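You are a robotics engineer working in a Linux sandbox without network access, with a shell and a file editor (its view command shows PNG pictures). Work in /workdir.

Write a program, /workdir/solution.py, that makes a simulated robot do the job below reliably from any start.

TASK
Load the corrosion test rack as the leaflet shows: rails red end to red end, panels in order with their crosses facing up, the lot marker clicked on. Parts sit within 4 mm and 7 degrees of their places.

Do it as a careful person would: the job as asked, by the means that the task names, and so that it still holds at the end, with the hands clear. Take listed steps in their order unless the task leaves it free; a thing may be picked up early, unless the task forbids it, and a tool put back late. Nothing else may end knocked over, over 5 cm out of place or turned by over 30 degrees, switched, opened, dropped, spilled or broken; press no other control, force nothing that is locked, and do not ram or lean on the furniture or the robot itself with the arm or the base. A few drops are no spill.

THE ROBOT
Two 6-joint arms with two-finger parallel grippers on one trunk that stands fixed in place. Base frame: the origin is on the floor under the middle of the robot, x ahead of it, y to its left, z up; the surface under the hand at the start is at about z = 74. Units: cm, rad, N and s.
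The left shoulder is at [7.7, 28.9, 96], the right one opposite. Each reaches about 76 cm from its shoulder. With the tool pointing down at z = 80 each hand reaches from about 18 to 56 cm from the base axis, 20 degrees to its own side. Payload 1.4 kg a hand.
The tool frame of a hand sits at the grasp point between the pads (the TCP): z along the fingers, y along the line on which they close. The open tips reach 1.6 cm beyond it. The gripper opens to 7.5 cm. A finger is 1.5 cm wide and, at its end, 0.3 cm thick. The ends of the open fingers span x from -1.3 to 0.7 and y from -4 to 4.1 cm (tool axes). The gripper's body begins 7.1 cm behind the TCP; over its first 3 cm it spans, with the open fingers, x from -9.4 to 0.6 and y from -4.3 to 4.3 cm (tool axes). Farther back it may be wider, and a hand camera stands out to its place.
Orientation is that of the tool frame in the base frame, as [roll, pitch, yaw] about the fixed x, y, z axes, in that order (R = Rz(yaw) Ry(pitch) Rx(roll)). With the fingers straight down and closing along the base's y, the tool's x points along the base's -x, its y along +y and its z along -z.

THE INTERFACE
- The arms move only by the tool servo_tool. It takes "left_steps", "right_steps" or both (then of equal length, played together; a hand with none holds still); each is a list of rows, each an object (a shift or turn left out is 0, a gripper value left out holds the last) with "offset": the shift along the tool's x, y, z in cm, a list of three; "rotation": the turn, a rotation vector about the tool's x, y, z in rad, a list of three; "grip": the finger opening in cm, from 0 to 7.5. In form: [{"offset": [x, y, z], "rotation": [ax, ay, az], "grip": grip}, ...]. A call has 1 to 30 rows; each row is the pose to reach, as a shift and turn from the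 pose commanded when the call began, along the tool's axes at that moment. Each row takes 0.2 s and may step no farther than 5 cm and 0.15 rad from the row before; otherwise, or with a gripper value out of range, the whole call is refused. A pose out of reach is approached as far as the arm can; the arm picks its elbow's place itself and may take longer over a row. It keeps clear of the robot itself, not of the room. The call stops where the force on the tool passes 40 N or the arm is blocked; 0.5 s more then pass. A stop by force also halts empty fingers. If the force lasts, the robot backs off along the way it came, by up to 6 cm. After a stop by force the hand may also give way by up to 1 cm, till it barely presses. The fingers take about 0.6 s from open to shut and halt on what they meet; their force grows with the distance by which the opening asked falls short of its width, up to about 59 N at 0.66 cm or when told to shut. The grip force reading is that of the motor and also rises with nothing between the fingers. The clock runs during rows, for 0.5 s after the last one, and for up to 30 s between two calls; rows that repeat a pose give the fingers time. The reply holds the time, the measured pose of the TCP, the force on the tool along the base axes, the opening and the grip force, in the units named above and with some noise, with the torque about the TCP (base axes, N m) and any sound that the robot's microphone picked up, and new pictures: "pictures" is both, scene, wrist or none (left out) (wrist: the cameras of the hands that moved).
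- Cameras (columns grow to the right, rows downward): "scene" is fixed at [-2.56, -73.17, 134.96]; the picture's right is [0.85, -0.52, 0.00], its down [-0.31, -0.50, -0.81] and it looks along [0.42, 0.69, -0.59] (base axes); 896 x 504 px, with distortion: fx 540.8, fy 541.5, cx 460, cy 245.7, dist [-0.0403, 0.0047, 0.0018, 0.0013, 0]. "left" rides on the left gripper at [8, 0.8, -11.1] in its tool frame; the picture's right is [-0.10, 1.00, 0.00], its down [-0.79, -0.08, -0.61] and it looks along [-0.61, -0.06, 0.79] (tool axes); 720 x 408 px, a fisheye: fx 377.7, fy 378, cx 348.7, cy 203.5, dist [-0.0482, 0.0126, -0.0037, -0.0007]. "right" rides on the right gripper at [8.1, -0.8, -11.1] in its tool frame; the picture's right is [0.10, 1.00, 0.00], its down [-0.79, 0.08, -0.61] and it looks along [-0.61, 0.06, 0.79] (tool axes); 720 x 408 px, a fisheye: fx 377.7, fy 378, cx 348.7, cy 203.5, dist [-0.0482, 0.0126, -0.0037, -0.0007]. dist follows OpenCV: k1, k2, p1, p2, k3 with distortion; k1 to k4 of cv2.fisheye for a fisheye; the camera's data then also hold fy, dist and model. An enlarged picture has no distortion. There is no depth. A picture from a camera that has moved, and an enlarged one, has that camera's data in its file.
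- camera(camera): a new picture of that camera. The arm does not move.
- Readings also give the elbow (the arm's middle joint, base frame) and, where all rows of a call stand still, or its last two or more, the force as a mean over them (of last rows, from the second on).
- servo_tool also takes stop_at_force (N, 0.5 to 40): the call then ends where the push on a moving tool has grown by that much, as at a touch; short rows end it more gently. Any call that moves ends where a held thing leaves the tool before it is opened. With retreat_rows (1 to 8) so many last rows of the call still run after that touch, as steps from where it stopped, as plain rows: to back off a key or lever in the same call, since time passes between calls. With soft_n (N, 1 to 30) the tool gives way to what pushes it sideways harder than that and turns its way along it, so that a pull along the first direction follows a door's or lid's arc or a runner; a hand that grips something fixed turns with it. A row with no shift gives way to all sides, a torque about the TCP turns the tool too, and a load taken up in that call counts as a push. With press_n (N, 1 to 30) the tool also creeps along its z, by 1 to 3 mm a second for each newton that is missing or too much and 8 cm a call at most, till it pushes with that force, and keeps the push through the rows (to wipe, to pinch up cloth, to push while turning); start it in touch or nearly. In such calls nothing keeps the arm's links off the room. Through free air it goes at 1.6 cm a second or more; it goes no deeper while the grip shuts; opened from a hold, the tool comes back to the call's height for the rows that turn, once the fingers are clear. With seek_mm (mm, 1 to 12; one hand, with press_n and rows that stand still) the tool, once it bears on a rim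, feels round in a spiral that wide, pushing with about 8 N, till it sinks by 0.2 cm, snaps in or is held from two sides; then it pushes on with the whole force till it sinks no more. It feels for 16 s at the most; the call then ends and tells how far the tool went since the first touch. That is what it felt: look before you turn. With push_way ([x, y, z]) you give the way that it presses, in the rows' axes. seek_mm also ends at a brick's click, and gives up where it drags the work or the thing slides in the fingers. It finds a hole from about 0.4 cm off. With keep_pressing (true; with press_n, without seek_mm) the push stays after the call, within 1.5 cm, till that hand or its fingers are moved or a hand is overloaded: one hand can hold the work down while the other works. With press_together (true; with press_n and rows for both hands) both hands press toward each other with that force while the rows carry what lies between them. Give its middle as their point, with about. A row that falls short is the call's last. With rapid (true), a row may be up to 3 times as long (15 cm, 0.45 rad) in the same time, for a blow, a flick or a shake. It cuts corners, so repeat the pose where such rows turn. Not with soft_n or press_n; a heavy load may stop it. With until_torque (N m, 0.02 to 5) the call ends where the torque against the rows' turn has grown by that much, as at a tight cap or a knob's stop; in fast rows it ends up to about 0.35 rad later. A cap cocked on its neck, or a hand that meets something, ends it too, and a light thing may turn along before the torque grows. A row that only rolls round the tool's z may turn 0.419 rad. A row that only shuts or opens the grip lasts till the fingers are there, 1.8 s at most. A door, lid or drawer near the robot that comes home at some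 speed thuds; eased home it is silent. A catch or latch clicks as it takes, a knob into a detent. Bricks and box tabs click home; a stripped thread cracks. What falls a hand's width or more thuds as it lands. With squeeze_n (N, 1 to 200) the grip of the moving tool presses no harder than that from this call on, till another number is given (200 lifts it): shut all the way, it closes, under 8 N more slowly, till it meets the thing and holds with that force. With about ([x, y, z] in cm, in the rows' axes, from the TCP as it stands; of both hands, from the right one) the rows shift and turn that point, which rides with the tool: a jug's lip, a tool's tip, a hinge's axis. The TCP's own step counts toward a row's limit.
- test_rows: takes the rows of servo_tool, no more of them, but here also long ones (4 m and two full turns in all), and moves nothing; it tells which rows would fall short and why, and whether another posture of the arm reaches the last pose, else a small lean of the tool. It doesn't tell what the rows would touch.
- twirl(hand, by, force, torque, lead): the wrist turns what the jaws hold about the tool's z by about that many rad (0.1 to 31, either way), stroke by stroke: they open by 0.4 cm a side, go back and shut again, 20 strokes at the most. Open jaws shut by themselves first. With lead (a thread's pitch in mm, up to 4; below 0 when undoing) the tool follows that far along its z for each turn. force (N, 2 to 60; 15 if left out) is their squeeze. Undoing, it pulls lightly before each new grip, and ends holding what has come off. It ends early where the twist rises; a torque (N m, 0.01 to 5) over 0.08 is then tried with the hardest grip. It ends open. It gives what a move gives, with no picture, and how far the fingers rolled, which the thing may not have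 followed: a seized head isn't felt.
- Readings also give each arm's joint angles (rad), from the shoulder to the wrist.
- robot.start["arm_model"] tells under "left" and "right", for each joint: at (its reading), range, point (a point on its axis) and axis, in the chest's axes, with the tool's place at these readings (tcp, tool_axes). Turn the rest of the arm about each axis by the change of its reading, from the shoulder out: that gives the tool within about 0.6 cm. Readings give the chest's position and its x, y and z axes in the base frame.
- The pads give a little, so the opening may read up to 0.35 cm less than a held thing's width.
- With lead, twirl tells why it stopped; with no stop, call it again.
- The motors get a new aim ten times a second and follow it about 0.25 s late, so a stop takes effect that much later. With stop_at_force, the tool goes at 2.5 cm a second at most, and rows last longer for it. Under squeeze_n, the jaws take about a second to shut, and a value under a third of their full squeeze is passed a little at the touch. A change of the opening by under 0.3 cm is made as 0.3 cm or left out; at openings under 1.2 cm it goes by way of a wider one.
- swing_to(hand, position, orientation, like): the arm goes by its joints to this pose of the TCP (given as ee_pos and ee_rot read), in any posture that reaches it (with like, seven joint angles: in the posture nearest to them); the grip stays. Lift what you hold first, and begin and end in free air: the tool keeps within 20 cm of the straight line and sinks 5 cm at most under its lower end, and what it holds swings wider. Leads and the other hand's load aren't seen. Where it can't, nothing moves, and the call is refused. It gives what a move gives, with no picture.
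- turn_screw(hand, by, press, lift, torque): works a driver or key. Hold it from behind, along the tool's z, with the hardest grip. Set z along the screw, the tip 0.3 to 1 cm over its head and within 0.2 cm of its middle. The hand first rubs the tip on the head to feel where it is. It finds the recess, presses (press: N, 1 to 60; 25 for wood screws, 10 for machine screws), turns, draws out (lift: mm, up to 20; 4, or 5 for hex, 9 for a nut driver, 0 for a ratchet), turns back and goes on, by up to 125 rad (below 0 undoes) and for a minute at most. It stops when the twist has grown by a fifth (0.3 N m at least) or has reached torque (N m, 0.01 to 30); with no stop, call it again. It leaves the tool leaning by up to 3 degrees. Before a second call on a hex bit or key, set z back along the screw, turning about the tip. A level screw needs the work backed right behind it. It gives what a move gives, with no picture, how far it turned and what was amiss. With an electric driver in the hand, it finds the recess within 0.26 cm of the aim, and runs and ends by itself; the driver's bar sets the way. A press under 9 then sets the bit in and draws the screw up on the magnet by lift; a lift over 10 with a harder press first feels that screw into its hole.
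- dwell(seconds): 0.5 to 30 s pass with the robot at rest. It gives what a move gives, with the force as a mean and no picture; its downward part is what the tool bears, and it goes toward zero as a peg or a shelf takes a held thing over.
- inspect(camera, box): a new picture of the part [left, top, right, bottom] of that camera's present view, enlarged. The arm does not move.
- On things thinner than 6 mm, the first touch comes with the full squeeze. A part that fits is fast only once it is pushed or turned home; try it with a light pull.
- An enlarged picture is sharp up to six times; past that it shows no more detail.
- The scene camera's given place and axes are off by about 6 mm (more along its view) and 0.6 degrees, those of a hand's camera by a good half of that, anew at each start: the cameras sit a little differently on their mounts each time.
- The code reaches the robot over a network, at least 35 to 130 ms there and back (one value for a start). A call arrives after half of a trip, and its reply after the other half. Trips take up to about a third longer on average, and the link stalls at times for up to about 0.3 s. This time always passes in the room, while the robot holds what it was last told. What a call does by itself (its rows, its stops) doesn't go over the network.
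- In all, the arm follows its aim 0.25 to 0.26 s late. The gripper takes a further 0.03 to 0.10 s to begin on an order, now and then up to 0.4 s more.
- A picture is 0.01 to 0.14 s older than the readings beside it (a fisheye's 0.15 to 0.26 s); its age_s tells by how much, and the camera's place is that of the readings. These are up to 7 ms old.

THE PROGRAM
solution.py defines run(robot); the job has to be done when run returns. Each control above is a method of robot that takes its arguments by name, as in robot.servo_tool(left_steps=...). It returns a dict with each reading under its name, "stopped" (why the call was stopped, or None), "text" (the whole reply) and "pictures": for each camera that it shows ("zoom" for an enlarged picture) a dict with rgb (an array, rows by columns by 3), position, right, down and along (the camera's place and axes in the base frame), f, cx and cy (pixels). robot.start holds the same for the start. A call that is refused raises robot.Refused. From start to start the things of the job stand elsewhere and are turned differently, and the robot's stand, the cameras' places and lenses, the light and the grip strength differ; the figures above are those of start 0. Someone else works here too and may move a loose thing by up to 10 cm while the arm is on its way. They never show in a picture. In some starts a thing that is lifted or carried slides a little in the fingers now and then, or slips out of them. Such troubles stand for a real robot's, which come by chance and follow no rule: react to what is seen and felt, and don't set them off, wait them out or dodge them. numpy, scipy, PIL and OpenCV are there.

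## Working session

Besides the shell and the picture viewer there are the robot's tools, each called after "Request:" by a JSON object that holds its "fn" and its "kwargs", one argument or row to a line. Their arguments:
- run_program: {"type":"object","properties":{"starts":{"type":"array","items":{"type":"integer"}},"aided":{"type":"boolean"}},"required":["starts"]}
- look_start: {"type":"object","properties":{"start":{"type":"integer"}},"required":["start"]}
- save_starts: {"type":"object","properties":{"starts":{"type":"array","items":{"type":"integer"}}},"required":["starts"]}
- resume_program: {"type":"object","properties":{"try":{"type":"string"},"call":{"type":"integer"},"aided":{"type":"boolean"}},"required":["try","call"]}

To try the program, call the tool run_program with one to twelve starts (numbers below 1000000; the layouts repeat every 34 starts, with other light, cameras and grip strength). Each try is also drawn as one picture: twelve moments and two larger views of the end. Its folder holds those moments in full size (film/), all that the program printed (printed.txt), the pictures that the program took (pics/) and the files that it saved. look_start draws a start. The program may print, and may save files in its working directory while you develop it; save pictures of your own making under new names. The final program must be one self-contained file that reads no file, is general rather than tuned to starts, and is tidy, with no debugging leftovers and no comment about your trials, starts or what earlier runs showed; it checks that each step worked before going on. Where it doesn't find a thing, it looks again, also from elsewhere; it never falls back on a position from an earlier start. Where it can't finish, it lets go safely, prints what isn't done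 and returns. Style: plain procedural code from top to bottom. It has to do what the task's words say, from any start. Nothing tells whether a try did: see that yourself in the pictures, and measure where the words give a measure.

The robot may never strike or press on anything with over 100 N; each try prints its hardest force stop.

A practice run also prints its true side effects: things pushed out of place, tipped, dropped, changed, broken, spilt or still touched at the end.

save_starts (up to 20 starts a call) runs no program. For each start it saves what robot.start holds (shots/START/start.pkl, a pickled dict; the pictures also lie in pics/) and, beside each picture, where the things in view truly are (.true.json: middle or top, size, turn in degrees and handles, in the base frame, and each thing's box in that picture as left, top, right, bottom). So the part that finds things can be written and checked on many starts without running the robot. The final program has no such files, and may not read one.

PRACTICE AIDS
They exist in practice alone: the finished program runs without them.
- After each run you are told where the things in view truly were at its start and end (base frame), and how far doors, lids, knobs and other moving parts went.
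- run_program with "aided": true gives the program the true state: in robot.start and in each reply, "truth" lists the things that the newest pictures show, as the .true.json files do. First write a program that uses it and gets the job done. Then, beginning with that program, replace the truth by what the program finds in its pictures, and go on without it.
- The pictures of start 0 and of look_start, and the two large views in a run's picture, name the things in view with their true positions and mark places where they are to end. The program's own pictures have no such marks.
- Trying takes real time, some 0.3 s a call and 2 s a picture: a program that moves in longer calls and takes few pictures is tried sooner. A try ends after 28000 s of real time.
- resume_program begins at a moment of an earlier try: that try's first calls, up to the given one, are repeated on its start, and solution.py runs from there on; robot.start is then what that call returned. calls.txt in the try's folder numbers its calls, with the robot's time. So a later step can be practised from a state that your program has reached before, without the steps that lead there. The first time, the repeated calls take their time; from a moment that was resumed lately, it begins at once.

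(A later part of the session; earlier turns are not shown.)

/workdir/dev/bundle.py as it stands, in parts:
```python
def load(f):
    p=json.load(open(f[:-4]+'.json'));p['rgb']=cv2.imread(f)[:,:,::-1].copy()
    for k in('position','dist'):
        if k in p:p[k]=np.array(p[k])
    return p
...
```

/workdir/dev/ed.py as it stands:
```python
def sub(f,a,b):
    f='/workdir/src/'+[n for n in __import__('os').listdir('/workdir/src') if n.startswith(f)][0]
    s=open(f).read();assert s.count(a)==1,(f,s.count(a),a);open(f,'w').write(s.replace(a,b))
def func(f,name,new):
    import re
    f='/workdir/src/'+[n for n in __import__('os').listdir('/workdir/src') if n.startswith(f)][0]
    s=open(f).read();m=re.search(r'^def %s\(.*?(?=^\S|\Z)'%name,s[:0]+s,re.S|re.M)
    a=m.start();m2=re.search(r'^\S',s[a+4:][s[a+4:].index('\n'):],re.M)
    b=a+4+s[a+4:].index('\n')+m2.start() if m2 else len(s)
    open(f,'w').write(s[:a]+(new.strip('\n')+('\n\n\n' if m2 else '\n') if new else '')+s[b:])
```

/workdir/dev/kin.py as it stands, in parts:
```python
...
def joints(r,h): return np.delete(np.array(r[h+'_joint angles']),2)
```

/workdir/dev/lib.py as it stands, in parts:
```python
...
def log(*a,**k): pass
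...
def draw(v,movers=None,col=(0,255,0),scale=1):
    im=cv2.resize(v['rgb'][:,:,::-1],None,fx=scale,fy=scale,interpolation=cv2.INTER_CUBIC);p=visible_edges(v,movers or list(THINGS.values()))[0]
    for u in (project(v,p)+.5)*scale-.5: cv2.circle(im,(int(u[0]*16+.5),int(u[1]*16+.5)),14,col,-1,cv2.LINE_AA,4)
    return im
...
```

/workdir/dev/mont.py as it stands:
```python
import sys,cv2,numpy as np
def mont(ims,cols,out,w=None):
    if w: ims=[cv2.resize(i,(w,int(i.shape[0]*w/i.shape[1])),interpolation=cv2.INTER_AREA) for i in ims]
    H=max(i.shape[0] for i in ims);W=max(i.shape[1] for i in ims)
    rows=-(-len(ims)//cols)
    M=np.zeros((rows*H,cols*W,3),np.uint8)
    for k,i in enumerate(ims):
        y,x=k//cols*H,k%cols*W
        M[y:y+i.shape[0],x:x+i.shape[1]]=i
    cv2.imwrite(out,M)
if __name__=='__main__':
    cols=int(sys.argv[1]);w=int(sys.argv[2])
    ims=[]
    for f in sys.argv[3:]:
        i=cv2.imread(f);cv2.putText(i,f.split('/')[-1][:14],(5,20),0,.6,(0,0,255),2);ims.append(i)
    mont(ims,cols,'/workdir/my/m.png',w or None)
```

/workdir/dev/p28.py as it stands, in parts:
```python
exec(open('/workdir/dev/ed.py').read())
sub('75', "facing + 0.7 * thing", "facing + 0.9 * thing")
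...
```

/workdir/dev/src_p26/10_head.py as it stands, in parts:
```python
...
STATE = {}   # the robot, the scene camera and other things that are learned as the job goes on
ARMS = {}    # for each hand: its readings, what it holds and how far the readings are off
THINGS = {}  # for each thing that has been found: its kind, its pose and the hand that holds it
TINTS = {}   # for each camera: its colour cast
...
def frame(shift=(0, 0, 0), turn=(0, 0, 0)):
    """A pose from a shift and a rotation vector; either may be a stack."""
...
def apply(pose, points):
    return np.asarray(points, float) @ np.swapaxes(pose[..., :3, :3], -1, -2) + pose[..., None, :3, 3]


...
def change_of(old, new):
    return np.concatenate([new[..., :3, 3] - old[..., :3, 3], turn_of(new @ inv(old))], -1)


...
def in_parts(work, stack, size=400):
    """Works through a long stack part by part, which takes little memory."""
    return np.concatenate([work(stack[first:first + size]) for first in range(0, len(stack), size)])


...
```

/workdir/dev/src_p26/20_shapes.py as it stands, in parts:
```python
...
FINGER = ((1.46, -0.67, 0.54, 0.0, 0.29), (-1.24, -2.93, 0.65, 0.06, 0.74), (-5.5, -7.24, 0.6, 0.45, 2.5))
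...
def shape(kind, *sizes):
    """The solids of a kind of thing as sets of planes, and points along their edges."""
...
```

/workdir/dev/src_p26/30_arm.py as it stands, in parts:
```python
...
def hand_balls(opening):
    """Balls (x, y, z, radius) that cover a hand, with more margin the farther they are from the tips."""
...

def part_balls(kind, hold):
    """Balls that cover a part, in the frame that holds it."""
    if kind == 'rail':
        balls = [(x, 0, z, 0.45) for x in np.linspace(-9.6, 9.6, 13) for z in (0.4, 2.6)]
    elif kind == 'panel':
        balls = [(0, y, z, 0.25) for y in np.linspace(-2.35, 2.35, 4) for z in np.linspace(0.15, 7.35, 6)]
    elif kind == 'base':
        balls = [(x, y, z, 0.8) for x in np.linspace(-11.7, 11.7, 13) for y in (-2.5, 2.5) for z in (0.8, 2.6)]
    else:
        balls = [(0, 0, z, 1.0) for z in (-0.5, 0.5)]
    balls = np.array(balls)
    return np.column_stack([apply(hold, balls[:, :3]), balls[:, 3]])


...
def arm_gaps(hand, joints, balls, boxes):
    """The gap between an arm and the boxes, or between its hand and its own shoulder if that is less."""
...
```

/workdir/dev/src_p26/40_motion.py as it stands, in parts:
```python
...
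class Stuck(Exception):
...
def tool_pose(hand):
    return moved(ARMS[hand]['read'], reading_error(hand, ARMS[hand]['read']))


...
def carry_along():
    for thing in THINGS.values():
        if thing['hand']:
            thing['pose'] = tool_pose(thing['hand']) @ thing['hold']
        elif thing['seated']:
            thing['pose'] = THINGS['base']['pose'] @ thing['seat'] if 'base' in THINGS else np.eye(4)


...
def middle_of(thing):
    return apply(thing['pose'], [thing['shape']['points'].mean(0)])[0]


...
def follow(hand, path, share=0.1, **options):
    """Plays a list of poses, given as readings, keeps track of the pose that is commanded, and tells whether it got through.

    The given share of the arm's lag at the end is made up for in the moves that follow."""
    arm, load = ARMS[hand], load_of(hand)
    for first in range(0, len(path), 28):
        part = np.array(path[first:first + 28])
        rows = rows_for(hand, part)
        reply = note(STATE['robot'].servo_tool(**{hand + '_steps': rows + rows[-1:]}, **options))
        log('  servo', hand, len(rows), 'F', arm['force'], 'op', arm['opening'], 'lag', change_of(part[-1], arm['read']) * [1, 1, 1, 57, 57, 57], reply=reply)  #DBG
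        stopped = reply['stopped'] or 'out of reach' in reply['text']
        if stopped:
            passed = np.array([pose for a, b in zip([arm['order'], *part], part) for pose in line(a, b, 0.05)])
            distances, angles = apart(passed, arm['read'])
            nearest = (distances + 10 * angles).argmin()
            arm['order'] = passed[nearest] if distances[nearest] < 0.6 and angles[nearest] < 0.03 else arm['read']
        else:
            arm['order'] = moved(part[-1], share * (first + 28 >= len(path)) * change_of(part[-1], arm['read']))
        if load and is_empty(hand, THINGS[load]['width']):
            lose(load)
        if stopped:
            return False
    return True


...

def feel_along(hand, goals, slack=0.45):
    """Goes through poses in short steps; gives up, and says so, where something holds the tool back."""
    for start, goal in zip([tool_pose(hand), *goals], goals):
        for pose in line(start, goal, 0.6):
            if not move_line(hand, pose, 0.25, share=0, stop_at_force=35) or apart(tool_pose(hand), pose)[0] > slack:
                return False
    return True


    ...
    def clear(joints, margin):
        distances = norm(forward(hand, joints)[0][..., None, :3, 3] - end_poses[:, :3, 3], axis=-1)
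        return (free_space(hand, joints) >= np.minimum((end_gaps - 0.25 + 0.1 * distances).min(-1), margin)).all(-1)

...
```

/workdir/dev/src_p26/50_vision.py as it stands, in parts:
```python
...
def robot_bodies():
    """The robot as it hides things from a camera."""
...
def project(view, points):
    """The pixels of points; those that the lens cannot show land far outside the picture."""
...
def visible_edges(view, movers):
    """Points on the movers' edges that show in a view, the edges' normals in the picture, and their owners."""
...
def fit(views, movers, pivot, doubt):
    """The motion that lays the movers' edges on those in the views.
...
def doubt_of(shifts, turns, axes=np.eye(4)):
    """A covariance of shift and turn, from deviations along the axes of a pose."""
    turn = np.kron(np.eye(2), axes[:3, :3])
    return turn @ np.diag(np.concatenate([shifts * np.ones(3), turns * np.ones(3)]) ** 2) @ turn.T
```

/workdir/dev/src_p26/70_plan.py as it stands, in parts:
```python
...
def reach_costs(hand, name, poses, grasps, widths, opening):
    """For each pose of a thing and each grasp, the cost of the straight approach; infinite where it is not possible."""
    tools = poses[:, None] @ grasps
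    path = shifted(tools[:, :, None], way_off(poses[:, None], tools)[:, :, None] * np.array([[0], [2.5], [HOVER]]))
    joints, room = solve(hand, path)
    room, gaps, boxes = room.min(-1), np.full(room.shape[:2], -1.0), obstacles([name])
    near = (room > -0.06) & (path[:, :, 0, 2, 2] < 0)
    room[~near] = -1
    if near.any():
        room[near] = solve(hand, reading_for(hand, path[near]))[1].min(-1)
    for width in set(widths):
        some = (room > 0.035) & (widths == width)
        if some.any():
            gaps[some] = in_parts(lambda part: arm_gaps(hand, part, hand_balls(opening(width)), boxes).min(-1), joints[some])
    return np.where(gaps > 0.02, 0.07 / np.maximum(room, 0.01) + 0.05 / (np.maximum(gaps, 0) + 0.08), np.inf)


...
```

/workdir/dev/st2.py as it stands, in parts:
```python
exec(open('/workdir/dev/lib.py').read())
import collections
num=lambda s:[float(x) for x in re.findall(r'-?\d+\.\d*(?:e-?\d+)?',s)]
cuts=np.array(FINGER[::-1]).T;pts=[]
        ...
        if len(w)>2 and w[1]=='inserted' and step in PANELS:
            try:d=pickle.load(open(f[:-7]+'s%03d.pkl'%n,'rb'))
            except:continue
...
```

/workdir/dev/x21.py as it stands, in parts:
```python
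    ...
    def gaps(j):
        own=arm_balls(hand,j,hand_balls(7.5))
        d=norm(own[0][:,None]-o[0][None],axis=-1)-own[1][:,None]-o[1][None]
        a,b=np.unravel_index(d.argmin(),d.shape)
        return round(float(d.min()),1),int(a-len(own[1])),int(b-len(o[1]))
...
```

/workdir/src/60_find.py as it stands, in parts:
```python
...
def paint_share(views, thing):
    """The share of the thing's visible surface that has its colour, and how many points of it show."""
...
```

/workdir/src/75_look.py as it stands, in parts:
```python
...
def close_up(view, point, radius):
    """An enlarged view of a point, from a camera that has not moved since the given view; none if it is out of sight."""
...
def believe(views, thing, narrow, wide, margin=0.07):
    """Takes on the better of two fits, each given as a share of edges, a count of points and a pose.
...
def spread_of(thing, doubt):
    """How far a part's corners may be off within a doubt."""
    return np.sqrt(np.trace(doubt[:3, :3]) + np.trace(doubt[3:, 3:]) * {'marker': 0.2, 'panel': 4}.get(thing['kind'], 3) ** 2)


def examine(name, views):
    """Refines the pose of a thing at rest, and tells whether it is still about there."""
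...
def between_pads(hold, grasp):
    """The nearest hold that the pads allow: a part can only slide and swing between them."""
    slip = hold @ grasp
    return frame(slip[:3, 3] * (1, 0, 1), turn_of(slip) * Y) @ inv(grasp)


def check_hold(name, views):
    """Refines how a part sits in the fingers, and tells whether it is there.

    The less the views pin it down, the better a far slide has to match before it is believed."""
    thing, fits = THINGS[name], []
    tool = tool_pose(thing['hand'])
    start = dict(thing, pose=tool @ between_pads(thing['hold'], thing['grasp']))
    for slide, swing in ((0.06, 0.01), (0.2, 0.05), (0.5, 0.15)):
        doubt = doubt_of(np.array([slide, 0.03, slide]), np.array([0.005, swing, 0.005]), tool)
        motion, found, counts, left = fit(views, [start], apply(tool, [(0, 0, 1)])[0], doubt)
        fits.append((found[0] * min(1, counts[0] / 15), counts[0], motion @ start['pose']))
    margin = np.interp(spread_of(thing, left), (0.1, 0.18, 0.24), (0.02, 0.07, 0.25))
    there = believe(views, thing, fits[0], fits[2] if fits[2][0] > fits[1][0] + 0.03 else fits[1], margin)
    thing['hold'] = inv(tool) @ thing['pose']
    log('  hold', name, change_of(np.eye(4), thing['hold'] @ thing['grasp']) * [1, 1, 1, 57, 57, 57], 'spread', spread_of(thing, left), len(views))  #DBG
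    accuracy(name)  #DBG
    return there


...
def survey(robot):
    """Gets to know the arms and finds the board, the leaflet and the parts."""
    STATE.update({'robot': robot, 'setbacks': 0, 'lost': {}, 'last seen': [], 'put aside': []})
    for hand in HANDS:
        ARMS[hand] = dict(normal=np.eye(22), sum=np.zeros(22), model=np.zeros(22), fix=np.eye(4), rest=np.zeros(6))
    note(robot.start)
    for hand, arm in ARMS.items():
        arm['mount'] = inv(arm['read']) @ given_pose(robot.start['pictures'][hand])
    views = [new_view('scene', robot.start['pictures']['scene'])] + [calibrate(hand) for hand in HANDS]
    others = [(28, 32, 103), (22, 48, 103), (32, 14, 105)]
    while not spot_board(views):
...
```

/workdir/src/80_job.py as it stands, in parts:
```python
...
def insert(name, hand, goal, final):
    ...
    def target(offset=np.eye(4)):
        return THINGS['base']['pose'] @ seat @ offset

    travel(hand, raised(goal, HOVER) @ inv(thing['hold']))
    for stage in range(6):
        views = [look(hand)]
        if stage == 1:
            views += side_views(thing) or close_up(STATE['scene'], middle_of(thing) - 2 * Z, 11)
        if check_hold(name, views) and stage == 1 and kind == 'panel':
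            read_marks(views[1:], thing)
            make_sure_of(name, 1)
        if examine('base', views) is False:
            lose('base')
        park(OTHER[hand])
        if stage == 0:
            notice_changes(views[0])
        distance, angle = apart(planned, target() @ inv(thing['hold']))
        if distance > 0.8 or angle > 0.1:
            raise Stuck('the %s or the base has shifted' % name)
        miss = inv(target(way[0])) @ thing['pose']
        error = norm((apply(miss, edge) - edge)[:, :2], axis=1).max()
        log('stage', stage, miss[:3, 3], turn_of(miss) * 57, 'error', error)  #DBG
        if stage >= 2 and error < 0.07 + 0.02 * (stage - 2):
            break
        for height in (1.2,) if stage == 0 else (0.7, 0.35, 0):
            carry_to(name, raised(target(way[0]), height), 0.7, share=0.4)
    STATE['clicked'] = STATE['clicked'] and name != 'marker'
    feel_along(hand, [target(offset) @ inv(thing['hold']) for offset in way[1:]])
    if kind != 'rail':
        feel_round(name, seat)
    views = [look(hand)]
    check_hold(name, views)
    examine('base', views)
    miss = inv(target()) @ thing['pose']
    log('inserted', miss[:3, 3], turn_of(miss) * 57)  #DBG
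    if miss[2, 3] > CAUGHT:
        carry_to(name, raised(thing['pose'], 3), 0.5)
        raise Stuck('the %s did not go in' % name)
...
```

```bash
cd /workdir && cat > dev/hs.py <<'EOF'
# replay of the two-view hold checks
exec(open('/workdir/dev/lib.py').read())
cv2.setNumThreads(1)
num=lambda s:[float(x) for x in re.findall(r'-?\d+\.\d*(?:e-?\d+)?',s)]
def accuracy(n):pass
def cases(pat):
    out=[]
    for f in sorted(glob.glob('/workdir/runs/%s/log.txt'%pat)):
        L=open(f).read().split('\n');snaps=[];hand=None
        for i,l in enumerate(L):
            w=l.split()
            if len(w)>2 and w[1]=='snap':snaps.append((int(w[2]),w[3],w[4]))
            if len(w)>3 and w[1]=='STEP':hand=w[5] if w[2] in('first','second') else w[4]
            if len(w)>2 and w[1]=='hold' and w[-1]=='2':
                own=[n for n,t,c in snaps if c==hand and t=='look'][-1];rest=[x for x in L[i:i+150] if 'SETBACK' in x or 'STEP' in x or 'peck' in x]
                out.append(dict(dir=f[:-7],own=own,zoom=snaps[-1][0],name=' '.join(w[2:4]) if w[2] in('first','second') else w[2],old=num(l[l.index('['):])[:6],ok=not rest or 'STEP' in rest[0]))
    return out
def view_of(f):
    d=pickle.load(open(f,'rb'))
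    ARMS.clear();ARMS.update(d['arms']);THINGS.clear();STATE['setbacks']=0
    for k,t in d['things'].items():THINGS[k]=dict(t,shape=shape(t['kind']))
    v=d['view'];v['rgb']=cv2.imdecode(d['png'],1);v.update(smooth=cv2.GaussianBlur(v['rgb'].astype(np.float32),(0,0),.7),maps={},robot=robot_bodies())
    return v
def load_case(c):
    TINTS.clear()
    for l in open(c['dir']+'log.txt'):
        if ' tint ' in l:TINTS[l.split()[2]]=[float(x) for x in l[l.index('[')+1:l.index(']')].split()]
    return [view_of(c['dir']+'s%03d.pkl'%n) for n in(c['own'],c['zoom'])]
def slip(t,pose=None): return change_of(np.eye(4),inv(tool_pose(t['hand']))@(t['pose'] if pose is None else pose)@t['grasp'])*[1,1,1,57,57,57]
EOF
cat > dev/t14.py <<'EOF'
exec(open('/workdir/dev/hs.py').read())
C=cases('0[23][0-9]_*');print(len(C),sum(c['ok'] for c in C))
for c in C:
    o=c['old']
    if abs(o[4])>2 and c['name']!='marker' or np.hypot(o[0],o[2])>.45: print(c['dir'][14:-1],c['zoom'],c['name'],o[0],o[2],o[4],'ok' if c['ok'] else 'BAD',end='; ')
print()
for run,z in(('039_start45',60),('039_start45',70),('039_start105',65),('039_start35',None),('033_start35',None)):
  for c in [c for c in C if run+'/' in c['dir'] and (c['zoom']==z or z is None and not c['ok'])][:1]:
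    views=load_case(c);thing=THINGS[c['name']];tool=tool_pose(thing['hand']);print(run,c['zoom'],c['name'])
    start=dict(thing,pose=tool@between_pads(thing['hold'],thing['grasp']))
    for vs,slide,side,swing in((views,.06,.03,.01),(views,.2,.03,.05),(views,.5,.03,.15),(views,.8,.03,.25),(views,.8,.03,.25),(views[1:],.8,.03,.25),(views[:1],.08,.08,.005),(views[1:],.08,.08,.005)):
        doubt=doubt_of(np.array([slide,side,slide]),np.array([.005,swing,.005]),tool)
        motion,found,counts,left=fit(vs,[start],apply(tool,[(0,0,1)])[0],doubt);p=motion@start['pose']
        print('  ',len(vs),slide,found,counts,slip(thing,p),np.array([paint_share([v],dict(thing,pose=p))[0] for v in views]))
EOF
python3 dev/t14.py
```

```text
651 579
020_start36 12 first rail 0.2 1.39 2.49 ok; 020_start36 63 black 0.36 0.42 -1.78 ok; 020_start40 24 second rail 0.11 -0.03 5.05 ok; 020_start42 12 first rail 0.09 -0.04 4.39 ok; 020_start42 61 copper 0.95 0.59 -0.52 ok; 020_start42 80 black 0.48 0.57 -1.51 ok; 021_start44 101 green 0.21 0.13 4.0 ok; 021_start53 25 second rail -0.08 0.12 3.35 ok; 021_start53 83 blue 0.17 0.08 -2.66 ok; 021_start53 95 yellow -0.04 0.41 -2.13 ok; 023_start61 58 copper 0.09 -0.1 2.31 ok; 023_start67 12 first rail -0.09 0.38 5.77 ok; 023_start67 37 zinc 0.33 0.51 -0.44 ok; 023_start67 62 black 0.79 1.26 -0.71 BAD; 023_start67 66 black 0.8 1.26 -0.67 ok; 023_start67 78 blue 0.42 0.48 -1.59 ok; 023_start81 32 second rail -0.09 -0.07 4.57 ok; 023_start81 104 yellow 0.1 0.01 -3.54 BAD; 023_start81 110 yellow 0.26 0.52 -5.25 ok; 023_start85 34 second rail 0.0 -0.06 3.57 ok; 027_start119 31 second rail 0.13 -0.13 2.57 ok; 027_start37 22 first rail 0.4 -0.46 0.71 ok; 027_start37 78 black -0.25 0.14 2.47 ok; 027_start56 12 first rail 0.01 0.08 3.6 ok; 027_start56 49 copper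 0.06 0.47 -3.84 ok; 027_start56 86 yellow 0.18 0.03 -3.83 ok; 030_start123 35 second rail -0.12 -0.01 2.4 ok; 030_start123 119 black -0.03 0.53 4.88 ok; 030_start74 14 first rail -0.03 -0.01 4.33 ok; 031_start13 51 second rail 0.04 -0.01 2.19 ok; 031_start9 78 zinc -0.54 0.23 -0.38 ok; 032_start1 136 black -0.24 -0.04 2.63 ok; 032_start2 48 second rail -0.09 0.16 3.65 ok; 032_start2 123 black 0.3 -1.09 -1.84 BAD; 032_start2 127 black 0.28 -1.04 -2.71 ok; 032_start2 179 yellow 0.1 0.1 -3.25 ok; 032_start2 190 green 1.15 0.69 0.33 BAD; 032_start2 194 green 1.16 0.68 0.2 ok; 032_start8 128 copper -0.21 0.51 -0.55 ok; 032_start8 177 black -0.31 0.18 2.37 ok; 033_start120 41 second rail 0.09 0.05 4.63 ok; 033_start120 100 black 0.07 0.35 -3.9 ok; 033_start120 115 blue -0.0 0.44 -2.43 ok; 033_start35 50 copper -0.07 0.07 3.37 BAD; 033_start35 58 copper -0.08 0.1 2.96 ok; 033_start38 26 second rail 0.08 1.16 2.12 ok; 033_start48 83 blue 0.4 0.56 -0.69 ok; 033_start48 108 green 0.09 0.04 2.8 ok; 033_start49 47 first rail -0.16 -0.32 8.42 BAD; 033_start49 51 first rail -0.09 -0.29 8.47 ok; 037_start105 66 black -0.39 0.33 6.0 BAD; 037_start105 70 black -0.4 0.3 5.94 BAD; 037_start105 77 black -0.39 0.33 5.04 BAD; 037_start105 84 black -0.38 0.31 5.23 BAD; 037_start105 93 black -0.37 0.28 5.34 BAD; 037_start105 100 black -0.3 0.23 3.58 BAD; 037_start105 108 black -0.26 0.17 2.04 ok; 037_start45 49 first rail 0.28 -1.08 -1.84 BAD; 037_start45 91 zinc 0.34 0.45 -0.51 ok; 037_start45 105 copper 0.49 0.71 -0.02 BAD; 037_start45 109 copper 0.48 0.77 -0.09 ok; 037_start45 154 yellow 0.06 0.42 -2.24 BAD; 037_start49 12 first rail 0.1 -0.43 3.4 ok; 037_start49 26 second rail -0.02 -0.31 8.05 ok; 037_start49 108 green 0.19 0.93 0.06 ok; 037_start91 91 blue 0.15 0.11 -3.82 ok; 037_start91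 106 yellow 0.02 0.68 -3.33 ok; 037_start95 53 copper 0.35 0.62 -3.34 ok; 039_start105 65 black -0.31 0.32 5.55 BAD; 039_start105 74 black -0.26 0.27 5.9 BAD; 039_start147 35 second rail -0.01 0.9 0.21 ok; 039_start147 53 zinc 0.17 0.66 -0.09 ok; 039_start35 51 copper -0.06 -0.03 2.41 BAD; 039_start45 19 first rail 0.01 -0.09 4.7 ok; 039_start45 80 copper 0.7 0.88 21.66 BAD; 
039_start45 60 copper
   2 0.06 [0.66] [104.] [ 0.    0.02  0.01 -0.07  0.31  0.04] [0.52 0.64]
   2 0.2 [0.65] [116.] [ 0.12  0.02  0.22 -0.06  0.75  0.03] [0.59 0.7 ]
   2 0.5 [0.64] [116.] [ 0.31  0.02  0.52 -0.05  0.52  0.04] [0.72 0.69]
   2 0.8 [0.64] [116.] [ 0.39  0.02  0.65 -0.04  0.32  0.06] [0.77 0.68]
   2 0.8 [0.44] [116.] [ 0.87  0.02  0.51 -0.11 -8.17  0.05] [0.73 0.66]
   1 0.8 [0.87] [54.] [ 0.82  0.    1.39  0.    0.22 -0.  ] [0.82 0.91]
   1 0.08 [0.76] [62.] [-0.08  0.04  0.03 -0.05 -0.02  0.01] [0.52 0.64]
   1 0.08 [0.58] [47.6] [ 0.04  0.04  0.05  0.01  0.07 -0.03] [0.54 0.66]
039_start45 70 copper
   2 0.06 [0.37] [126.] [ 0.01  0.04  0.02 -0.16  0.5   0.11] [0.55 0.58]
   2 0.2 [0.41] [126.] [ 0.23  0.03  0.09 -0.13  3.39  0.1 ] [0.57 0.62]
   2 0.5 [0.44] [126.] [ 0.55  0.04  1.06 -0.08  6.96  0.15] [0.76 0.66]
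   2 0.8 [0.43] [126.] [ 1.11  0.02  0.79 -0.09 -1.71  0.08] [0.62 0.61]
   2 0.8 [0.43] [126.] [ 0.76  0.03  0.8  -0.1   1.87  0.12] [0.7  0.63]
   1 0.8 [0.54] [65.] [  1.16   0.     1.53  -0.   -12.1   -0.01] [0.91 0.59]
   1 0.08 [0.62] [61.] [-0.01  0.07 -0.02 -0.13  0.4   0.07] [0.56 0.58]
   1 0.08 [0.22] [65.] [-0.02  0.04  0.04  0.    0.38 -0.02] [0.56 0.57]
039_start105 65 black
   2 0.06 [0.6] [167.] [-0.05 -0.02  0.06  0.15 -0.18 -0.06] [0.74 0.97]
   2 0.2 [0.61] [167.] [-0.19 -0.02  0.23  0.14  3.85 -0.08] [0.78 0.98]
   2 0.5 [0.67] [167.] [-0.31 -0.02  0.32  0.15  5.55 -0.1 ] [0.7  0.98]
   2 0.8 [0.68] [167.] [-0.33 -0.02  0.33  0.15  5.73 -0.1 ] [0.71 0.98]
   2 0.8 [0.67] [167.] [-0.33 -0.02  0.34  0.15  5.73 -0.09] [0.71 0.98]
   1 0.8 [0.84] [102.] [ 0.32  0.    0.01  0.09  0.88 -0.05] [0.94 0.99]
   1 0.08 [0.67] [65.] [-0.04 -0.04  0.01  0.02 -0.04 -0.02] [0.73 0.96]
   1 0.08 [0.61] [102.] [-0.01 -0.04  0.06  0.08 -0.05 -0.03] [0.83 0.97]
039_start35 51 copper
   2 0.06 [0.63] [183.] [-0.02  0.02 -0.06 -0.    0.9   0.03] [1.   0.95]
   2 0.2 [0.74] [183.] [-0.06  0.01 -0.03  0.05  2.43 -0.01] [1.   0.97]
   2 0.5 [0.74] [183.] [-0.08  0.01 -0.02  0.05  2.68 -0.02] [1.   0.97]
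   2 0.8 [0.74] [183.] [-0.08  0.01 -0.02  0.05  2.72 -0.02] [1.   0.97]
   2 0.8 [0.74] [183.] [-0.08  0.01 -0.02  0.05  2.72 -0.02] [1.   0.97]
   1 0.8 [0.84] [119.] [ 0.24 -0.   -0.18  0.07 -0.14 -0.06] [0.99 0.97]
   1 0.08 [0.71] [64.] [-0.06  0.01 -0.02 -0.01  0.21  0.01] [1.   0.92]
   1 0.08 [0.67] [119.] [ 0.06  0.03 -0.09  0.07  0.34 -0.02] [1.   0.96]
033_start35 50 copper
   2 0.06 [0.58] [169.] [ 0.01 -0.    0.    0.05  0.99 -0.06] [0.99 0.98]
   2 0.2 [0.66] [169.] [-0.03  0.    0.04 -0.01  2.81 -0.02] [0.99 0.99]
   2 0.5 [0.68] [169.] [-0.06  0.    0.07 -0.02  3.35 -0.01] [0.99 0.99]
   2 0.8 [0.68] [169.] [-0.07  0.    0.07 -0.02  3.39 -0.  ] [0.99 0.99]
   2 0.8 [0.69] [169.] [-0.07  0.    0.07 -0.02  3.44 -0.  ] [0.99 0.99]
   1 0.8 [0.77] [104.] [ 0.28  0.01 -0.12 -0.03 -0.06  0.01] [0.99 0.98]
   1 0.08 [0.7] [65.] [-0.03  0.01  0.03 -0.02  0.54  0.02] [1.   0.98]
   1 0.08 [0.61] [104.] [ 0.07 -0.02 -0.02 -0.01  0.62 -0.04] [0.99 0.97]
```

```bash
cd /workdir && cat > dev/t15.py <<'EOF'
exec(open('/workdir/dev/hs.py').read())
def slip_fit(views, thing, slide, swing):
    tool = tool_pose(thing['hand'])
    doubt = doubt_of(np.array([slide, 0.03, slide]), np.array([0.005, swing, 0.005]), tool)
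    motion, found, counts, left = fit(views, [thing], apply(tool, [(0, 0, 1)])[0], doubt)
    return found[0] * min(1, counts[0] / 15), counts[0], motion @ thing['pose'], spread_of(thing, left)
out=[]
for k,c in enumerate(cases('0[23][0-9]_*')):
    if k%2!=int(sys.argv[1]):continue
    try:views=load_case(c)
    except Exception as e:continue
    thing=THINGS[c['name']];tool=tool_pose(thing['hand'])
    thing['pose']=tool@between_pads(thing['hold'],thing['grasp'])
    r=dict(c,start=thing['pose'],tool=tool,grasp=thing['grasp'],width=thing['width'],kind=thing['kind'],cam=views[1]['camera'],eye=views[1]['pose'][:3,3])
    def rec(vs,t,a,b):
        f=slip_fit(vs,t,a,b);return (*f,[paint_share([v],dict(t,pose=f[2])) for v in views])
    r['joint']=[rec(views,thing,*d) for d in((.06,.01),(.2,.05),(.5,.15))]
    r['side']=[rec(views[1:],thing,*d) for d in((.06,.01),(.2,.05),(.5,.15),(.9,.06))]
    r['lock']=[rec(views,dict(thing,pose=f[2]),.15,.001) for f in r['side']]
    out.append(r)
pickle.dump(out,open('/workdir/my/hs%s.pkl'%sys.argv[1],'wb'))
EOF
export OMP_NUM_THREADS=1; (python3 dev/t15.py 0 &) ; time python3 dev/t15.py 1; sleep 10; ls -la my/hs*.pkl
```

```text
-rw-r--r-- 1 agent agent 1214640 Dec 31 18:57 my/hs0.pkl
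-rw-r--r-- 1 agent agent 1210929 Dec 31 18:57 my/hs1.pkl
real	4m37.294s
user	4m32.303s
sys	0m1.440s
```

```bash
cd /workdir && cat > dev/t16.py <<'EOF'
exec(open('/workdir/dev/lib.py').read())
R=sorted(sum((pickle.load(open('/workdir/my/hs%d.pkl'%k,'rb')) for k in(0,1)),[]),key=lambda r:(r['dir'],r['zoom']))
LEAD={'rail':[(-10,0,0),(10,0,0)],'panel':[(0,-2.5,0),(0,2.5,0)],'marker':[(0,0,-1.3)]}
def sl(r,p):return (change_of(np.eye(4),inv(r['tool'])@p@r['grasp'])*[1,1,1,57,57,57])[[0,2,4]]
def diff(r,a,b):
    d=(apply(a,LEAD[r['kind']])-apply(b,LEAD[r['kind']]))@a[:3,:3];return np.abs(d[:,:2]).max()
def choose(F):
    margin=np.interp(F[2][3],(0.1,0.18,0.24),(0.02,0.07,0.25))
    w=1
    for k in range(2,len(F)):
        if F[k][0]>F[w][0]+.03:w=k
    return w if F[w][0]>F[0][0]+margin and F[w][1]>40 else 0
n=0;D=[]
for r in R:
    o=r['joint'][choose(r['joint'])];k=choose(r['side']);s=r['side'][k];l=r['lock'][k];d=diff(r,o[2],l[2]);D.append((r['kind'],d))
    if d>.17:
        n+=1;print(r['dir'][14:-1],r['zoom'],r['name'][:6],r['width'],r['cam'][0],'ok ' if r['ok'] else 'BAD','d%.2f'%d,'old %.2f'%o[0],sl(r,o[2]),'side%d %.2f/%.2f n%d s%.2f'%(k,s[0],r['side'][0][0],s[1],r['side'][2][3]),sl(r,s[2]),'lock %.2f'%l[0])
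print(n,len(R))
for k in LEAD:print(k,np.percentile([d for a,d in D if a==k],[50,75,90,97]))
EOF
python3 dev/t16.py | cut -c1-150
```

```text
020_start42 12 first  0.8 s ok  d0.32 old 0.77 [ 0.07 -0.01  4.06] side0 0.61/0.61 n179 s0.38 [-0.07 -0.04  2.11] lock 0.70
023_start81 110 yellow 0.3 l ok  d0.42 old 0.57 [ 0.41  0.7  -9.44] side2 0.77/0.40 n67 s0.08 [ 0.31  0.83 -5.13] lock 0.79
027_start37 78 black 5.0 l ok  d0.22 old 0.60 [-0.25  0.14  2.51] side0 0.52/0.52 n99 s0.25 [-0.09  0.01 -0.48] lock 0.57
030_start86 211 marker 1.8 l BAD d0.18 old 0.51 [-0.01 -0.03  0.24] side1 0.83/0.16 n43 s0.05 [-0.04  0.26  0.63] lock 0.52
031_start9 175 blue 0.3 r BAD d0.98 old 0.53 [-0.63  0.31 -0.03] side1 0.39/0.30 n122 s0.06 [ 0.46 -0.22  0.17] lock 0.37
037_start105 70 black 5.0 l BAD d0.29 old 0.52 [-0.4   0.3   5.94] side2 0.77/0.50 n104 s0.15 [ 0.1   0.02 -0.98] lock 0.61
037_start95 53 copper 5.0 l ok  d0.21 old 0.73 [ 0.35  0.62 -3.37] side3 0.79/0.59 n112 s0.19 [ 0.64  0.5  -6.  ] lock 0.61
039_start105 65 black 5.0 l BAD d0.37 old 0.68 [-0.32  0.32  5.54] side0 0.58/0.58 n102 s0.25 [-0.02  0.06 -0.16] lock 0.63
8 651
rail [0.01 0.01 0.02 0.03]
panel [0.01 0.01 0.02 0.13]
marker [0.01 0.01 0.03 0.03]
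```

```bash
cd /workdir && cat >> dev/t16.py <<'EOF'
print()
for r in R:
    if any(a in r['dir'] and r['zoom']==z for a,z in(('039_start45/',60),('039_start35/',51),('033_start35/',50),('037_start105/',66),('020_start42/',12),('037_start95/',53),('023_start81/',104),('021_start54/',0))):
        print(r['dir'][14:-1],r['zoom'],r['name'])
        for key in('joint','side','lock'):print('  ',key,' '.join('%.2f c%.2f %s'%(f[0],f[4][1][0],sl(r,f[2])) for f in r[key]).replace('  ',' '))
print('poor side matches',np.percentile([max(f[0] for f in r['side']) for r in R],[1,3,10,25,50]))
for r in R:
    if max(f[0] for f in r['side'])<.55:print(r['dir'][14:-1],r['zoom'],r['name'],r['cam'][0],'ok' if r['ok'] else 'BAD','%.2f n%d c%.2f'%(max(f[0] for f in r['side']),r['side'][0][1],r['side'][0][4][1][0]),end='; ')
EOF
python3 dev/t16.py | tail -n +14 | cut -c1-2200
```

```text
020_start42 12 first rail
   joint 0.60 c0.79 [-0.09 -0.05 2.18] 0.77 c0.82 [ 0.07 -0.01 4.06] 0.78 c0.82 [ 0.09 -0.04 4.39]
   side 0.61 c0.79 [-0.07 -0.04 2.11] 0.85 c0.82 [-0.01 -0.06 3.65] 0.85 c0.84 [ 0.03 -0.06 3.97] 0.85 c0.82 [-0.02 0.03 3.34]
   lock 0.70 c0.82 [-0.18 0.03 2.11] 0.75 c0.82 [0.03 0.04 3.65] 0.76 c0.82 [0.06 0.  3.97] 0.74 c0.82 [0.01 0.08 3.35]
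023_start81 104 yellow
   joint 0.44 c0.29 [-0.04 -0.08 -0.35] 0.57 c0.33 [ 0.1  0.01 -3.54] 0.57 c0.45 [ 0.34 0.7 -9.02]
   side 0.21 c0.31 [-0.05 -0.07 -0.34] 0.49 c0.32 [ 0.09 0.  -3.54] 0.71 c0.36 [ 0.29 0.84 -5.04] 0.71 c0.33 [ 0.28 0.86 -4.6 ]
   lock 0.46 c0.33 [-0.13 -0.06 -0.34] 0.57 c0.33 [ 0.11 0.05 -3.54] 0.79 c0.35 [ 0.29 0.84 -5.04] 0.78 c0.33 [ 0.28 0.84 -4.6 ]
033_start35 50 copper
   joint 0.58 c0.96 [0.01 0.  0.99] 0.66 c0.96 [-0.03 0.04 2.82] 0.68 c0.96 [-0.06 0.07 3.36]
   side 0.61 c0.95 [ 0.03 -0.  0.97] 0.74 c0.95 [ 0.12 -0.04 1.45] 0.76 c0.95 [ 0.24 -0.1  0.34] 0.78 c0.95 [ 0.27 -0.11 0.11]
   lock 0.58 c0.94 [ 0.06 -0.03 0.97] 0.61 c0.95 [ 0.07 -0.02 1.45] 0.58 c0.94 [ 0.16 -0.08 0.35] 0.58 c0.94 [ 0.2 -0.09 0.12]
037_start105 66 black
   joint 0.53 c0.98 [-0.06 0.08 0.04] 0.65 c0.99 [-0.16 0.18 3.15] 0.70 c0.98 [-0.39 0.33 6.02]
   side 0.66 c0.98 [-0.02 0.08 0.1 ] 0.94 c0.99 [0.04 0.07 1.22] 0.95 c0.99 [0.08 0.05 1.02] 0.95 c0.99 [0.15 0.02 0.17]
   lock 0.65 c0.99 [0.06 0.05 0.1 ] 0.68 c0.99 [0.03 0.08 1.22] 0.68 c0.99 [0.05 0.07 1.02] 0.66 c0.99 [0.1 0.04 0.17]
037_start95 53 copper
   joint 0.63 c0.95 [ 0.39 0.56 -5.45] 0.73 c0.95 [ 0.35 0.62 -3.37] 0.74 c0.95 [ 0.33 0.63 -2.9 ]
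   side 0.59 c0.94 [ 0.44 0.57 -5.41] 0.75 c0.94 [ 0.54 0.54 -5.06] 0.78 c0.93 [ 0.62 0.51 -5.82] 0.79 c0.93 [ 0.64 0.5 -6. ]
   lock 0.62 c0.92 [ 0.4  0.56 -5.4 ] 0.63 c0.95 [ 0.4  0.56 -5.06] 0.62 c0.95 [ 0.42 0.53 -5.82] 0.61 c0.95 [ 0.43 0.52 -6. ]
039_start35 51 copper
   joint 0.63 c0.96 [-0.02 -0.06 0.9 ] 0.74 c0.95 [-0.06 -0.03 2.42] 0.74 c0.95 [-0.08 -0.02 2.68]
   side 0.66 c0.96 [ 0.01 -0.07 0.83] 0.81 c0.96 [ 0.08 -0.1  1.28] 0.84 c0.95 [ 0.23 -0.17 0.03] 0.84 c0.95 [ 0.24 -0.17 -0.08]
   lock 0.63 c0.96 [ 0.04 -0.09 0.83] 0.67 c0.96 [ 0.03 -0.08 1.28] 0.66 c0.95 [ 0.17 -0.15 0.03] 0.65 c0.95 [ 0.18 -0.16 -0.08]
039_start45 60 copper
   joint 0.66 c0.64 [-0.  0.01 0.27] 0.57 c0.62 [0.06 0.18 1.4 ] 0.63 c0.65 [0.24 0.4 0.4 ]
   side 0.53 c0.63 [-0.  0.01 0.26] 0.52 c0.62 [0.2 0.36 0.87] 0.85 c0.91 [0.81 1.38 0.38] 0.87 c0.91 [0.83 1.39 0.18]
   lock 0.65 c0.66 [0.13 0.21 0.26] 0.60 c0.67 [0.27 0.5 0.87] 0.84 c0.90 [0.81 1.38 0.38] 0.87 c0.91 [0.82 1.38 0.18]
poor side matches [0.   0.36 0.65 0.74 0.81]
020_start36 111 marker s ok 0.00 n0 c0.00; 020_start40 107 blue s ok 0.00 n0 c0.00; 020_start40 124 yellow s ok 0.00 n0 c0.00; 020_start40 139 green s ok 0.00 n0 c0.00; 020_start42 41 zinc s ok 0.00 n0 c0.00; 020_start42 56 copper s BAD 0.00 n0 c0.00; 020_start42 61 copper s ok 0.00 n0 c0.00; 020_start42 75 black s BAD 0.00 n0 c0.00; 020_start42 80 black s ok 0.00 n0 c0.00; 020_start42 125 green s ok 0.00 n0 c0.00; 020_start52 74 copper s ok 0.00 n0 c0.00; 020_start52 91 black s ok 0.00 n0 c0.00; 020_start52 117 blue s ok 0.00 n0 c0.00; 020_start52 132 yellow s ok 0.00 n0 c0.00; 020_start65 116 marker s BAD 0.00 n0 c0.00; 020_start65 123 marker s BAD 0.00 n0 c0.00; 020_start65 128 marker s ok 0.00 n0 c0.00; 023_start58 65 copper s ok 0.00 n0 c0.00; 023_start62 73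 black l ok 0.49 n95 c0.84; 027_start57 18 first rail s ok 0.00 n0 c0.00; 030_start123 149 yellow l ok 0.54 n92 c0.70; 031_start9 175 blue r BAD 0.39 n122 c0.60; 037_start97 96 yellow l ok 0.52 n90 c0.80; 039_start105 113 black l BAD 0.54 n95 c0.42; 039_start45 70 copper l BAD 0.33 n65 c0.53; 039_start45 80 copper l BAD 0.48 n92 c0.57; 
```

```bash
cd /workdir && cat > dev/p29.py <<'EOF'
exec(open('/workdir/dev/ed.py').read())
func('75', 'check_hold', '''
def fit_slip(views, thing, slide, swing):
    """Fits a held part within a doubt: gives the share of edges, the count of points, the pose and the spread that is left."""
    tool = tool_pose(thing['hand'])
    doubt = doubt_of(np.array([slide, 0.03, slide]), np.array([0.005, swing, 0.005]), tool)
    motion, found, counts, left = fit(views, [thing], apply(tool, [(0, 0, 1)])[0], doubt)
    return found[0] * min(1, counts[0] / 15), counts[0], motion @ thing['pose'], spread_of(thing, left)


def check_hold(name, views):
    """Refines how a part sits in the fingers, and tells whether it is there.

    The less a view pins it down, the better a far slip has to match before it is believed.
    Views are taken one by one, as a small offset between them would pass for a swing."""
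    thing, there = THINGS[name], []
    tool = tool_pose(thing['hand'])
    thing['pose'] = tool @ between_pads(thing['hold'], thing['grasp'])
    for view in views:
        reach, most = (0.5, 0.25) if view['camera'] == thing['hand'] else (0.8, 0.15)
        narrow, middling, wide = (fit_slip([view], thing, *doubt) for doubt in ((0.06, 0.01), (0.2, 0.05), (reach, 0.15)))
        margin = np.interp(wide[3], (0.1, 0.18, 0.24), (0.02, 0.07, most))
        there.append(believe([view], thing, narrow[:3], (wide if wide[0] > middling[0] + 0.03 else middling)[:3], margin))
    if len(views) > 1 and all(there):
        thing['pose'] = fit_slip(views, thing, 0.15, 0.001)[2]
    thing['hold'] = inv(tool) @ thing['pose'] if any(there) else thing['hold']
    carry_along()
    log('  hold', name, change_of(np.eye(4), thing['hold'] @ thing['grasp']) * [1, 1, 1, 57, 57, 57], 'spread', wide[3], len(views))  #DBG
    accuracy(name)  #DBG
    return any(there)
''')
func('75', 'is_gone', '''
def is_gone(name, *views):
    """Whether the hands' views miss a thing. Glare can hide its edges, so the scene camera and the last search have a say."""
    thing, lost = THINGS[name], STATE['lost']
    if examine(name, views) is not False:
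        return False
    found_again = lost.get('name') == name and norm(middle_of(lost) - middle_of(thing)) < 0.5
    return not (found_again and paint_share(views, thing)[0] > 0.6 or examine(name, close_up(STATE['scene'], middle_of(thing), 8)))
''')
sub('80', "        if examine('base', views) is False:\n", "        if is_gone('base', *views):\n")
sub('80', "    if kind != 'rail':\n        feel_round", "    if kind == 'marker' or kind == 'panel' and STATE['setbacks'] > 1:\n        feel_round")
sub('80', "feel_along(hand, [target(offset) @ inv(thing['hold']) for offset in way[1:]])", "feel_along(hand, [target(offset) @ inv(thing['hold']) for offset in way[1:]], steer=goal[:3, 1] * (kind == 'panel'))")
sub('40', "def feel_along(hand, goals, slack=0.45):\n    \"\"\"Goes through poses in short steps; gives up, and says so, where something holds the tool back.\"\"\"\n",
 "def feel_along(hand, goals, slack=0.45, steer=0 * X):\n    \"\"\"Goes through poses in short steps; gives up, and says so, where something holds the tool back.\n\n    The arm's lag is made up for only along the direction to steer in.\"\"\"\n    share = np.pad(0.5 * np.outer(steer, steer), (0, 3))\n")
sub('40', "0.25, share=0, stop_at_force=35", "0.25, share=share, stop_at_force=35")
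sub('40', "share * (first + 28 >= len(path)) * change_of(part[-1], arm['read'])", "np.dot(share, change_of(part[-1], arm['read'])) * (first + 28 >= len(path))")
sub('30', "def part_balls(", '''def jaw_balls():
    """Balls along both rims of the space between the fingers, where nothing else may be as they shut."""
    cuts = np.array(FINGER[::-1]).T
    return np.array([(np.interp(z, cuts[0], rim), 0, z, 0.3) for z in np.arange(0, -5.5, -0.4) for rim in cuts[1:3]])


def part_balls(''')
sub('70', '''            gaps[some] = in_parts(lambda part: arm_gaps(hand, part, hand_balls(opening(width)), boxes).min(-1), joints[some])
''', '''            balls = np.vstack([hand_balls(opening(width))] + [jaw_balls()] * (width > 4))
            gaps[some] = in_parts(lambda part: arm_gaps(hand, part, balls, boxes).min(-1), joints[some])
''')
EOF
python3 dev/p29.py; sed -i 's/\[jaw_balls()\] \* (width > 4))/([jaw_balls()] if width > 4 else []))/' src/70_plan.py; sed -n '/^def carry_along/,/^def /p;/^def lose/,/^def /p' src/40_motion.py
cat > dev/t17.py <<'EOF'
exec(open('/workdir/dev/hs.py').read())
LEAD={'rail':[(-10,0,0),(10,0,0)],'panel':[(0,-2.5,0),(0,2.5,0)],'marker':[(0,0,-1.3)]}
R=pickle.load(open('/workdir/my/hs%s.pkl'%sys.argv[1],'rb'));D=[]
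for c in R:
    views=load_case(c);t=THINGS[c['name']]
    old=tool_pose(t['hand'])@frame(c['old'][:3],np.array(c['old'][3:])/57)@inv(t['grasp'])
    there=check_hold(c['name'],views)
    d=np.abs((apply(old,LEAD[t['kind']])-apply(t['pose'],LEAD[t['kind']]))@old[:3,:3]);D.append(d[:,:2].max())
    if d[:,:2].max()>.12 or d.max()>.3:print(c['dir'][14:-1],c['zoom'],c['name'],c['width'],c['cam'][0],'ok ' if c['ok'] else 'BAD',d.max(0),np.array(c['old'])[[0,2,4]],slip(t)[[0,2,4]],there,flush=True)
print(np.percentile(D,[50,75,90,97]))
EOF
export OMP_NUM_THREADS=1; (python3 dev/t17.py 0 > my/a.txt 2>&1 &) ; python3 dev/t17.py 1 > my/b.txt 2>&1; sleep 10; sort my/a.txt my/b.txt | tr -s ' '
```

```text
def carry_along():
    for thing in THINGS.values():
        if thing['hand']:
            thing['pose'] = tool_pose(thing['hand']) @ thing['hold']
        elif thing['seated']:
            thing['pose'] = THINGS['base']['pose'] @ thing['seat'] if 'base' in THINGS else np.eye(4)


def load_of(hand):
def lose(name, complaint='the %s is not where it was'):
    """Forgets a thing that is not where it should be; the search for it begins there."""
    lost = STATE['lost'] = THINGS.pop(name)
    group = [lost] + [thing for thing in THINGS.values() if thing['seated'] and name == 'base']
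    STATE['last seen'] = [box for thing in group if not thing['hand'] for box in boxes_of(thing['kind'], thing['pose'])]
    carry_along()
    raise Stuck(complaint % name)


def is_empty(hand, width):
020_start40 53 copper 0.3 s BAD [0.03 0.14 0.2 ] [ 0.05 0.14 -0.31] [ 0.17 0.28 -0.96] True
020_start42 12 first rail 0.8 s ok [0.34 0.08 0.49] [ 0.09 -0.04 4.39] [-0.17 0.02 2.24] True
023_start61 58 copper 5.0 l ok [0.17 0.02 0.03] [ 0.09 -0.1 2.31] [ 0.14 -0.15 0.35] True
023_start81 104 yellow 0.3 l BAD [0.01 0.15 0.9 ] [ 0.1 0.01 -3.54] [ 0.29 0.84 -4.91] True
023_start81 110 yellow 0.3 l ok [0.01 0.01 0.33] [ 0.26 0.52 -5.25] [ 0.31 0.84 -5.1 ] True
030_start86 211 marker 1.8 l BAD [0.19 0.14 0.15] [ 0. -0.05 0.21] [-0.07 0.23 0.79] True
031_start9 175 blue 0.3 r BAD [0.01 0.71 1.26] [0.01 0.08 0.26] [-1.24 -0.65 0.31] True
032_start2 123 black 0.3 l BAD [0.01 0.13 0.11] [ 0.3 -1.09 -1.84] [ 0.32 -1.14 -3.12] True
032_start8 177 black 5.0 r ok [0.18 0.04 0.17] [-0.31 0.18 2.37] [ 0.12 -0.01 0.3 ] True
033_start41 99 green 5.0 l ok [0.16 0.02 0.01] [ 0.05 -0.28 0.07] [ 0.05 -0.27 -1.2 ] True
037_start105 100 black 5.0 l BAD [0.13 0.04 0.01] [-0.3 0.23 3.58] [ 0.05 0.05 -0.59] True
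037_start105 70 black 5.0 l BAD [0.27 0. 0.02] [-0.4 0.3 5.94] [ 0.1 0.02 -0.9 ] True
037_start105 93 black 5.0 l BAD [0.14 0.01 0.02] [-0.37 0.28 5.34] [ 0.17 -0.03 -0.84] True
037_start95 53 copper 5.0 l ok [0.21 0.03 0.08] [ 0.35 0.62 -3.34] [ 0.43 0.52 -6.01] True
039_start105 105 black 5.0 l BAD [0.77 0.05 1.29] [-0.06 0.03 0.17] [-2.63 -1.57 17.71] True
039_start45 60 copper 0.3 l BAD [0.01 0. 1.59] [-0. 0.01 0.28] [0.82 1.37 0.17] True
039_start45 70 copper 0.3 l BAD [0.05 1.32 1.89] [-0. -0.01 0.4 ] [ 1.14 1.49 -12.09] True
039_start45 80 copper 0.3 l BAD [0.05 2.34 3.1 ] [ 0.7 0.88 21.66] [-0.01 -0.02 0.44] False
[0.01 0.02 0.02 0.08]
[0.01 0.02 0.03 0.12]
```

```bash
cd /workdir && cat > dev/t18.py <<'EOF'
exec(open('/workdir/dev/hs.py').read())
R=sum((pickle.load(open('/workdir/my/hs%d.pkl'%k,'rb')) for k in(0,1)),[]);ims=[]
def log(*a):print(*[round(float(x),2) if isinstance(x,(float,np.floating)) else x for x in a])
for a in sys.argv[1:]:
    run,z=a.split(':');c=[c for c in R if run+'/' in c['dir'] and c['zoom']==int(z)][0];print(a)
    views=load_case(c);t=THINGS[c['name']];check_hold(c['name'],views)
    im=draw(views[1],[t],(255,0,255));old=tool_pose(t['hand'])@frame(c['old'][:3],np.array(c['old'][3:])/57)@inv(t['grasp'])
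    for u in project(views[1],visible_edges(views[1],[dict(t,pose=old)])[0]):cv2.circle(im,(int(u[0]),int(u[1])),2,(0,255,0),-1)
    p=project(views[1],middle_of(t)[None])[0].astype(int);h=im.shape[0]//3;im=np.pad(im,((h,h),(h,h),(0,0)))[p[1]:p[1]+2*h,p[0]:p[0]+2*h]
    ims.append(cv2.resize(im,(400,400),interpolation=cv2.INTER_AREA))
cv2.imwrite('my/m.png',np.hstack(ims))
EOF
python3 dev/t18.py 020_start42:12 031_start9:175 039_start45:80 037_start95:53 | tr -s ' '
```

```text
020_start42:12
 match first rail edges 0.55 0.65 90.0 colours 0.77 13 [ 0.01 0.02 -0.01 -0.12 0.03 -0.08]
 match first rail edges 0.68 0.85 186.0 colours 0.86 43 [-0.03 0.09 -0.34 -2.22 0.12 0.27]
 hold first rail [-0.17 0.01 0.02 0.09 2.24 -0.18] spread 0.43 2
031_start9:175
 match blue edges 0.53 0.8 70.0 colours 0.72 54 [ 0.97 0.17 0.52 -0.05 -2.72 0.94]
 match blue edges 0.27 0.67 107.0 colours 0.9 115 [-0.25 0.26 0.63 0.19 2.78 -0.93]
 hold blue [-1.24 0.02 -0.65 -0.2 0.31 -0.03] spread 0.07 2
039_start45:80
 match copper edges 0.45 0.63 60.0 colours 0.6 50 [-0.01 0.05 -0.01 0.19 0.05 -0.06]
 match copper edges 0.13 0.31 92.0 colours 0.15 150 [ 2.58 0.58 1.66 0.01 0.7 -0.25]
 hold copper [-0.01 0.03 -0.02 -0.16 0.44 0.13] spread 0.09 2
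037_start95:53
 match copper edges 0.95 0.95 70.0 colours 0.99 109 [-0. 0. -0. 0.02 0.01 -0. ]
 match copper edges 0.59 0.79 112.0 colours 0.95 131 [ 0.01 -0.23 -0.13 0.17 -0.02 0.01]
 hold copper [ 0.43 0.03 0.52 -0.1 -6.01 0.1 ] spread 0.2 2
```

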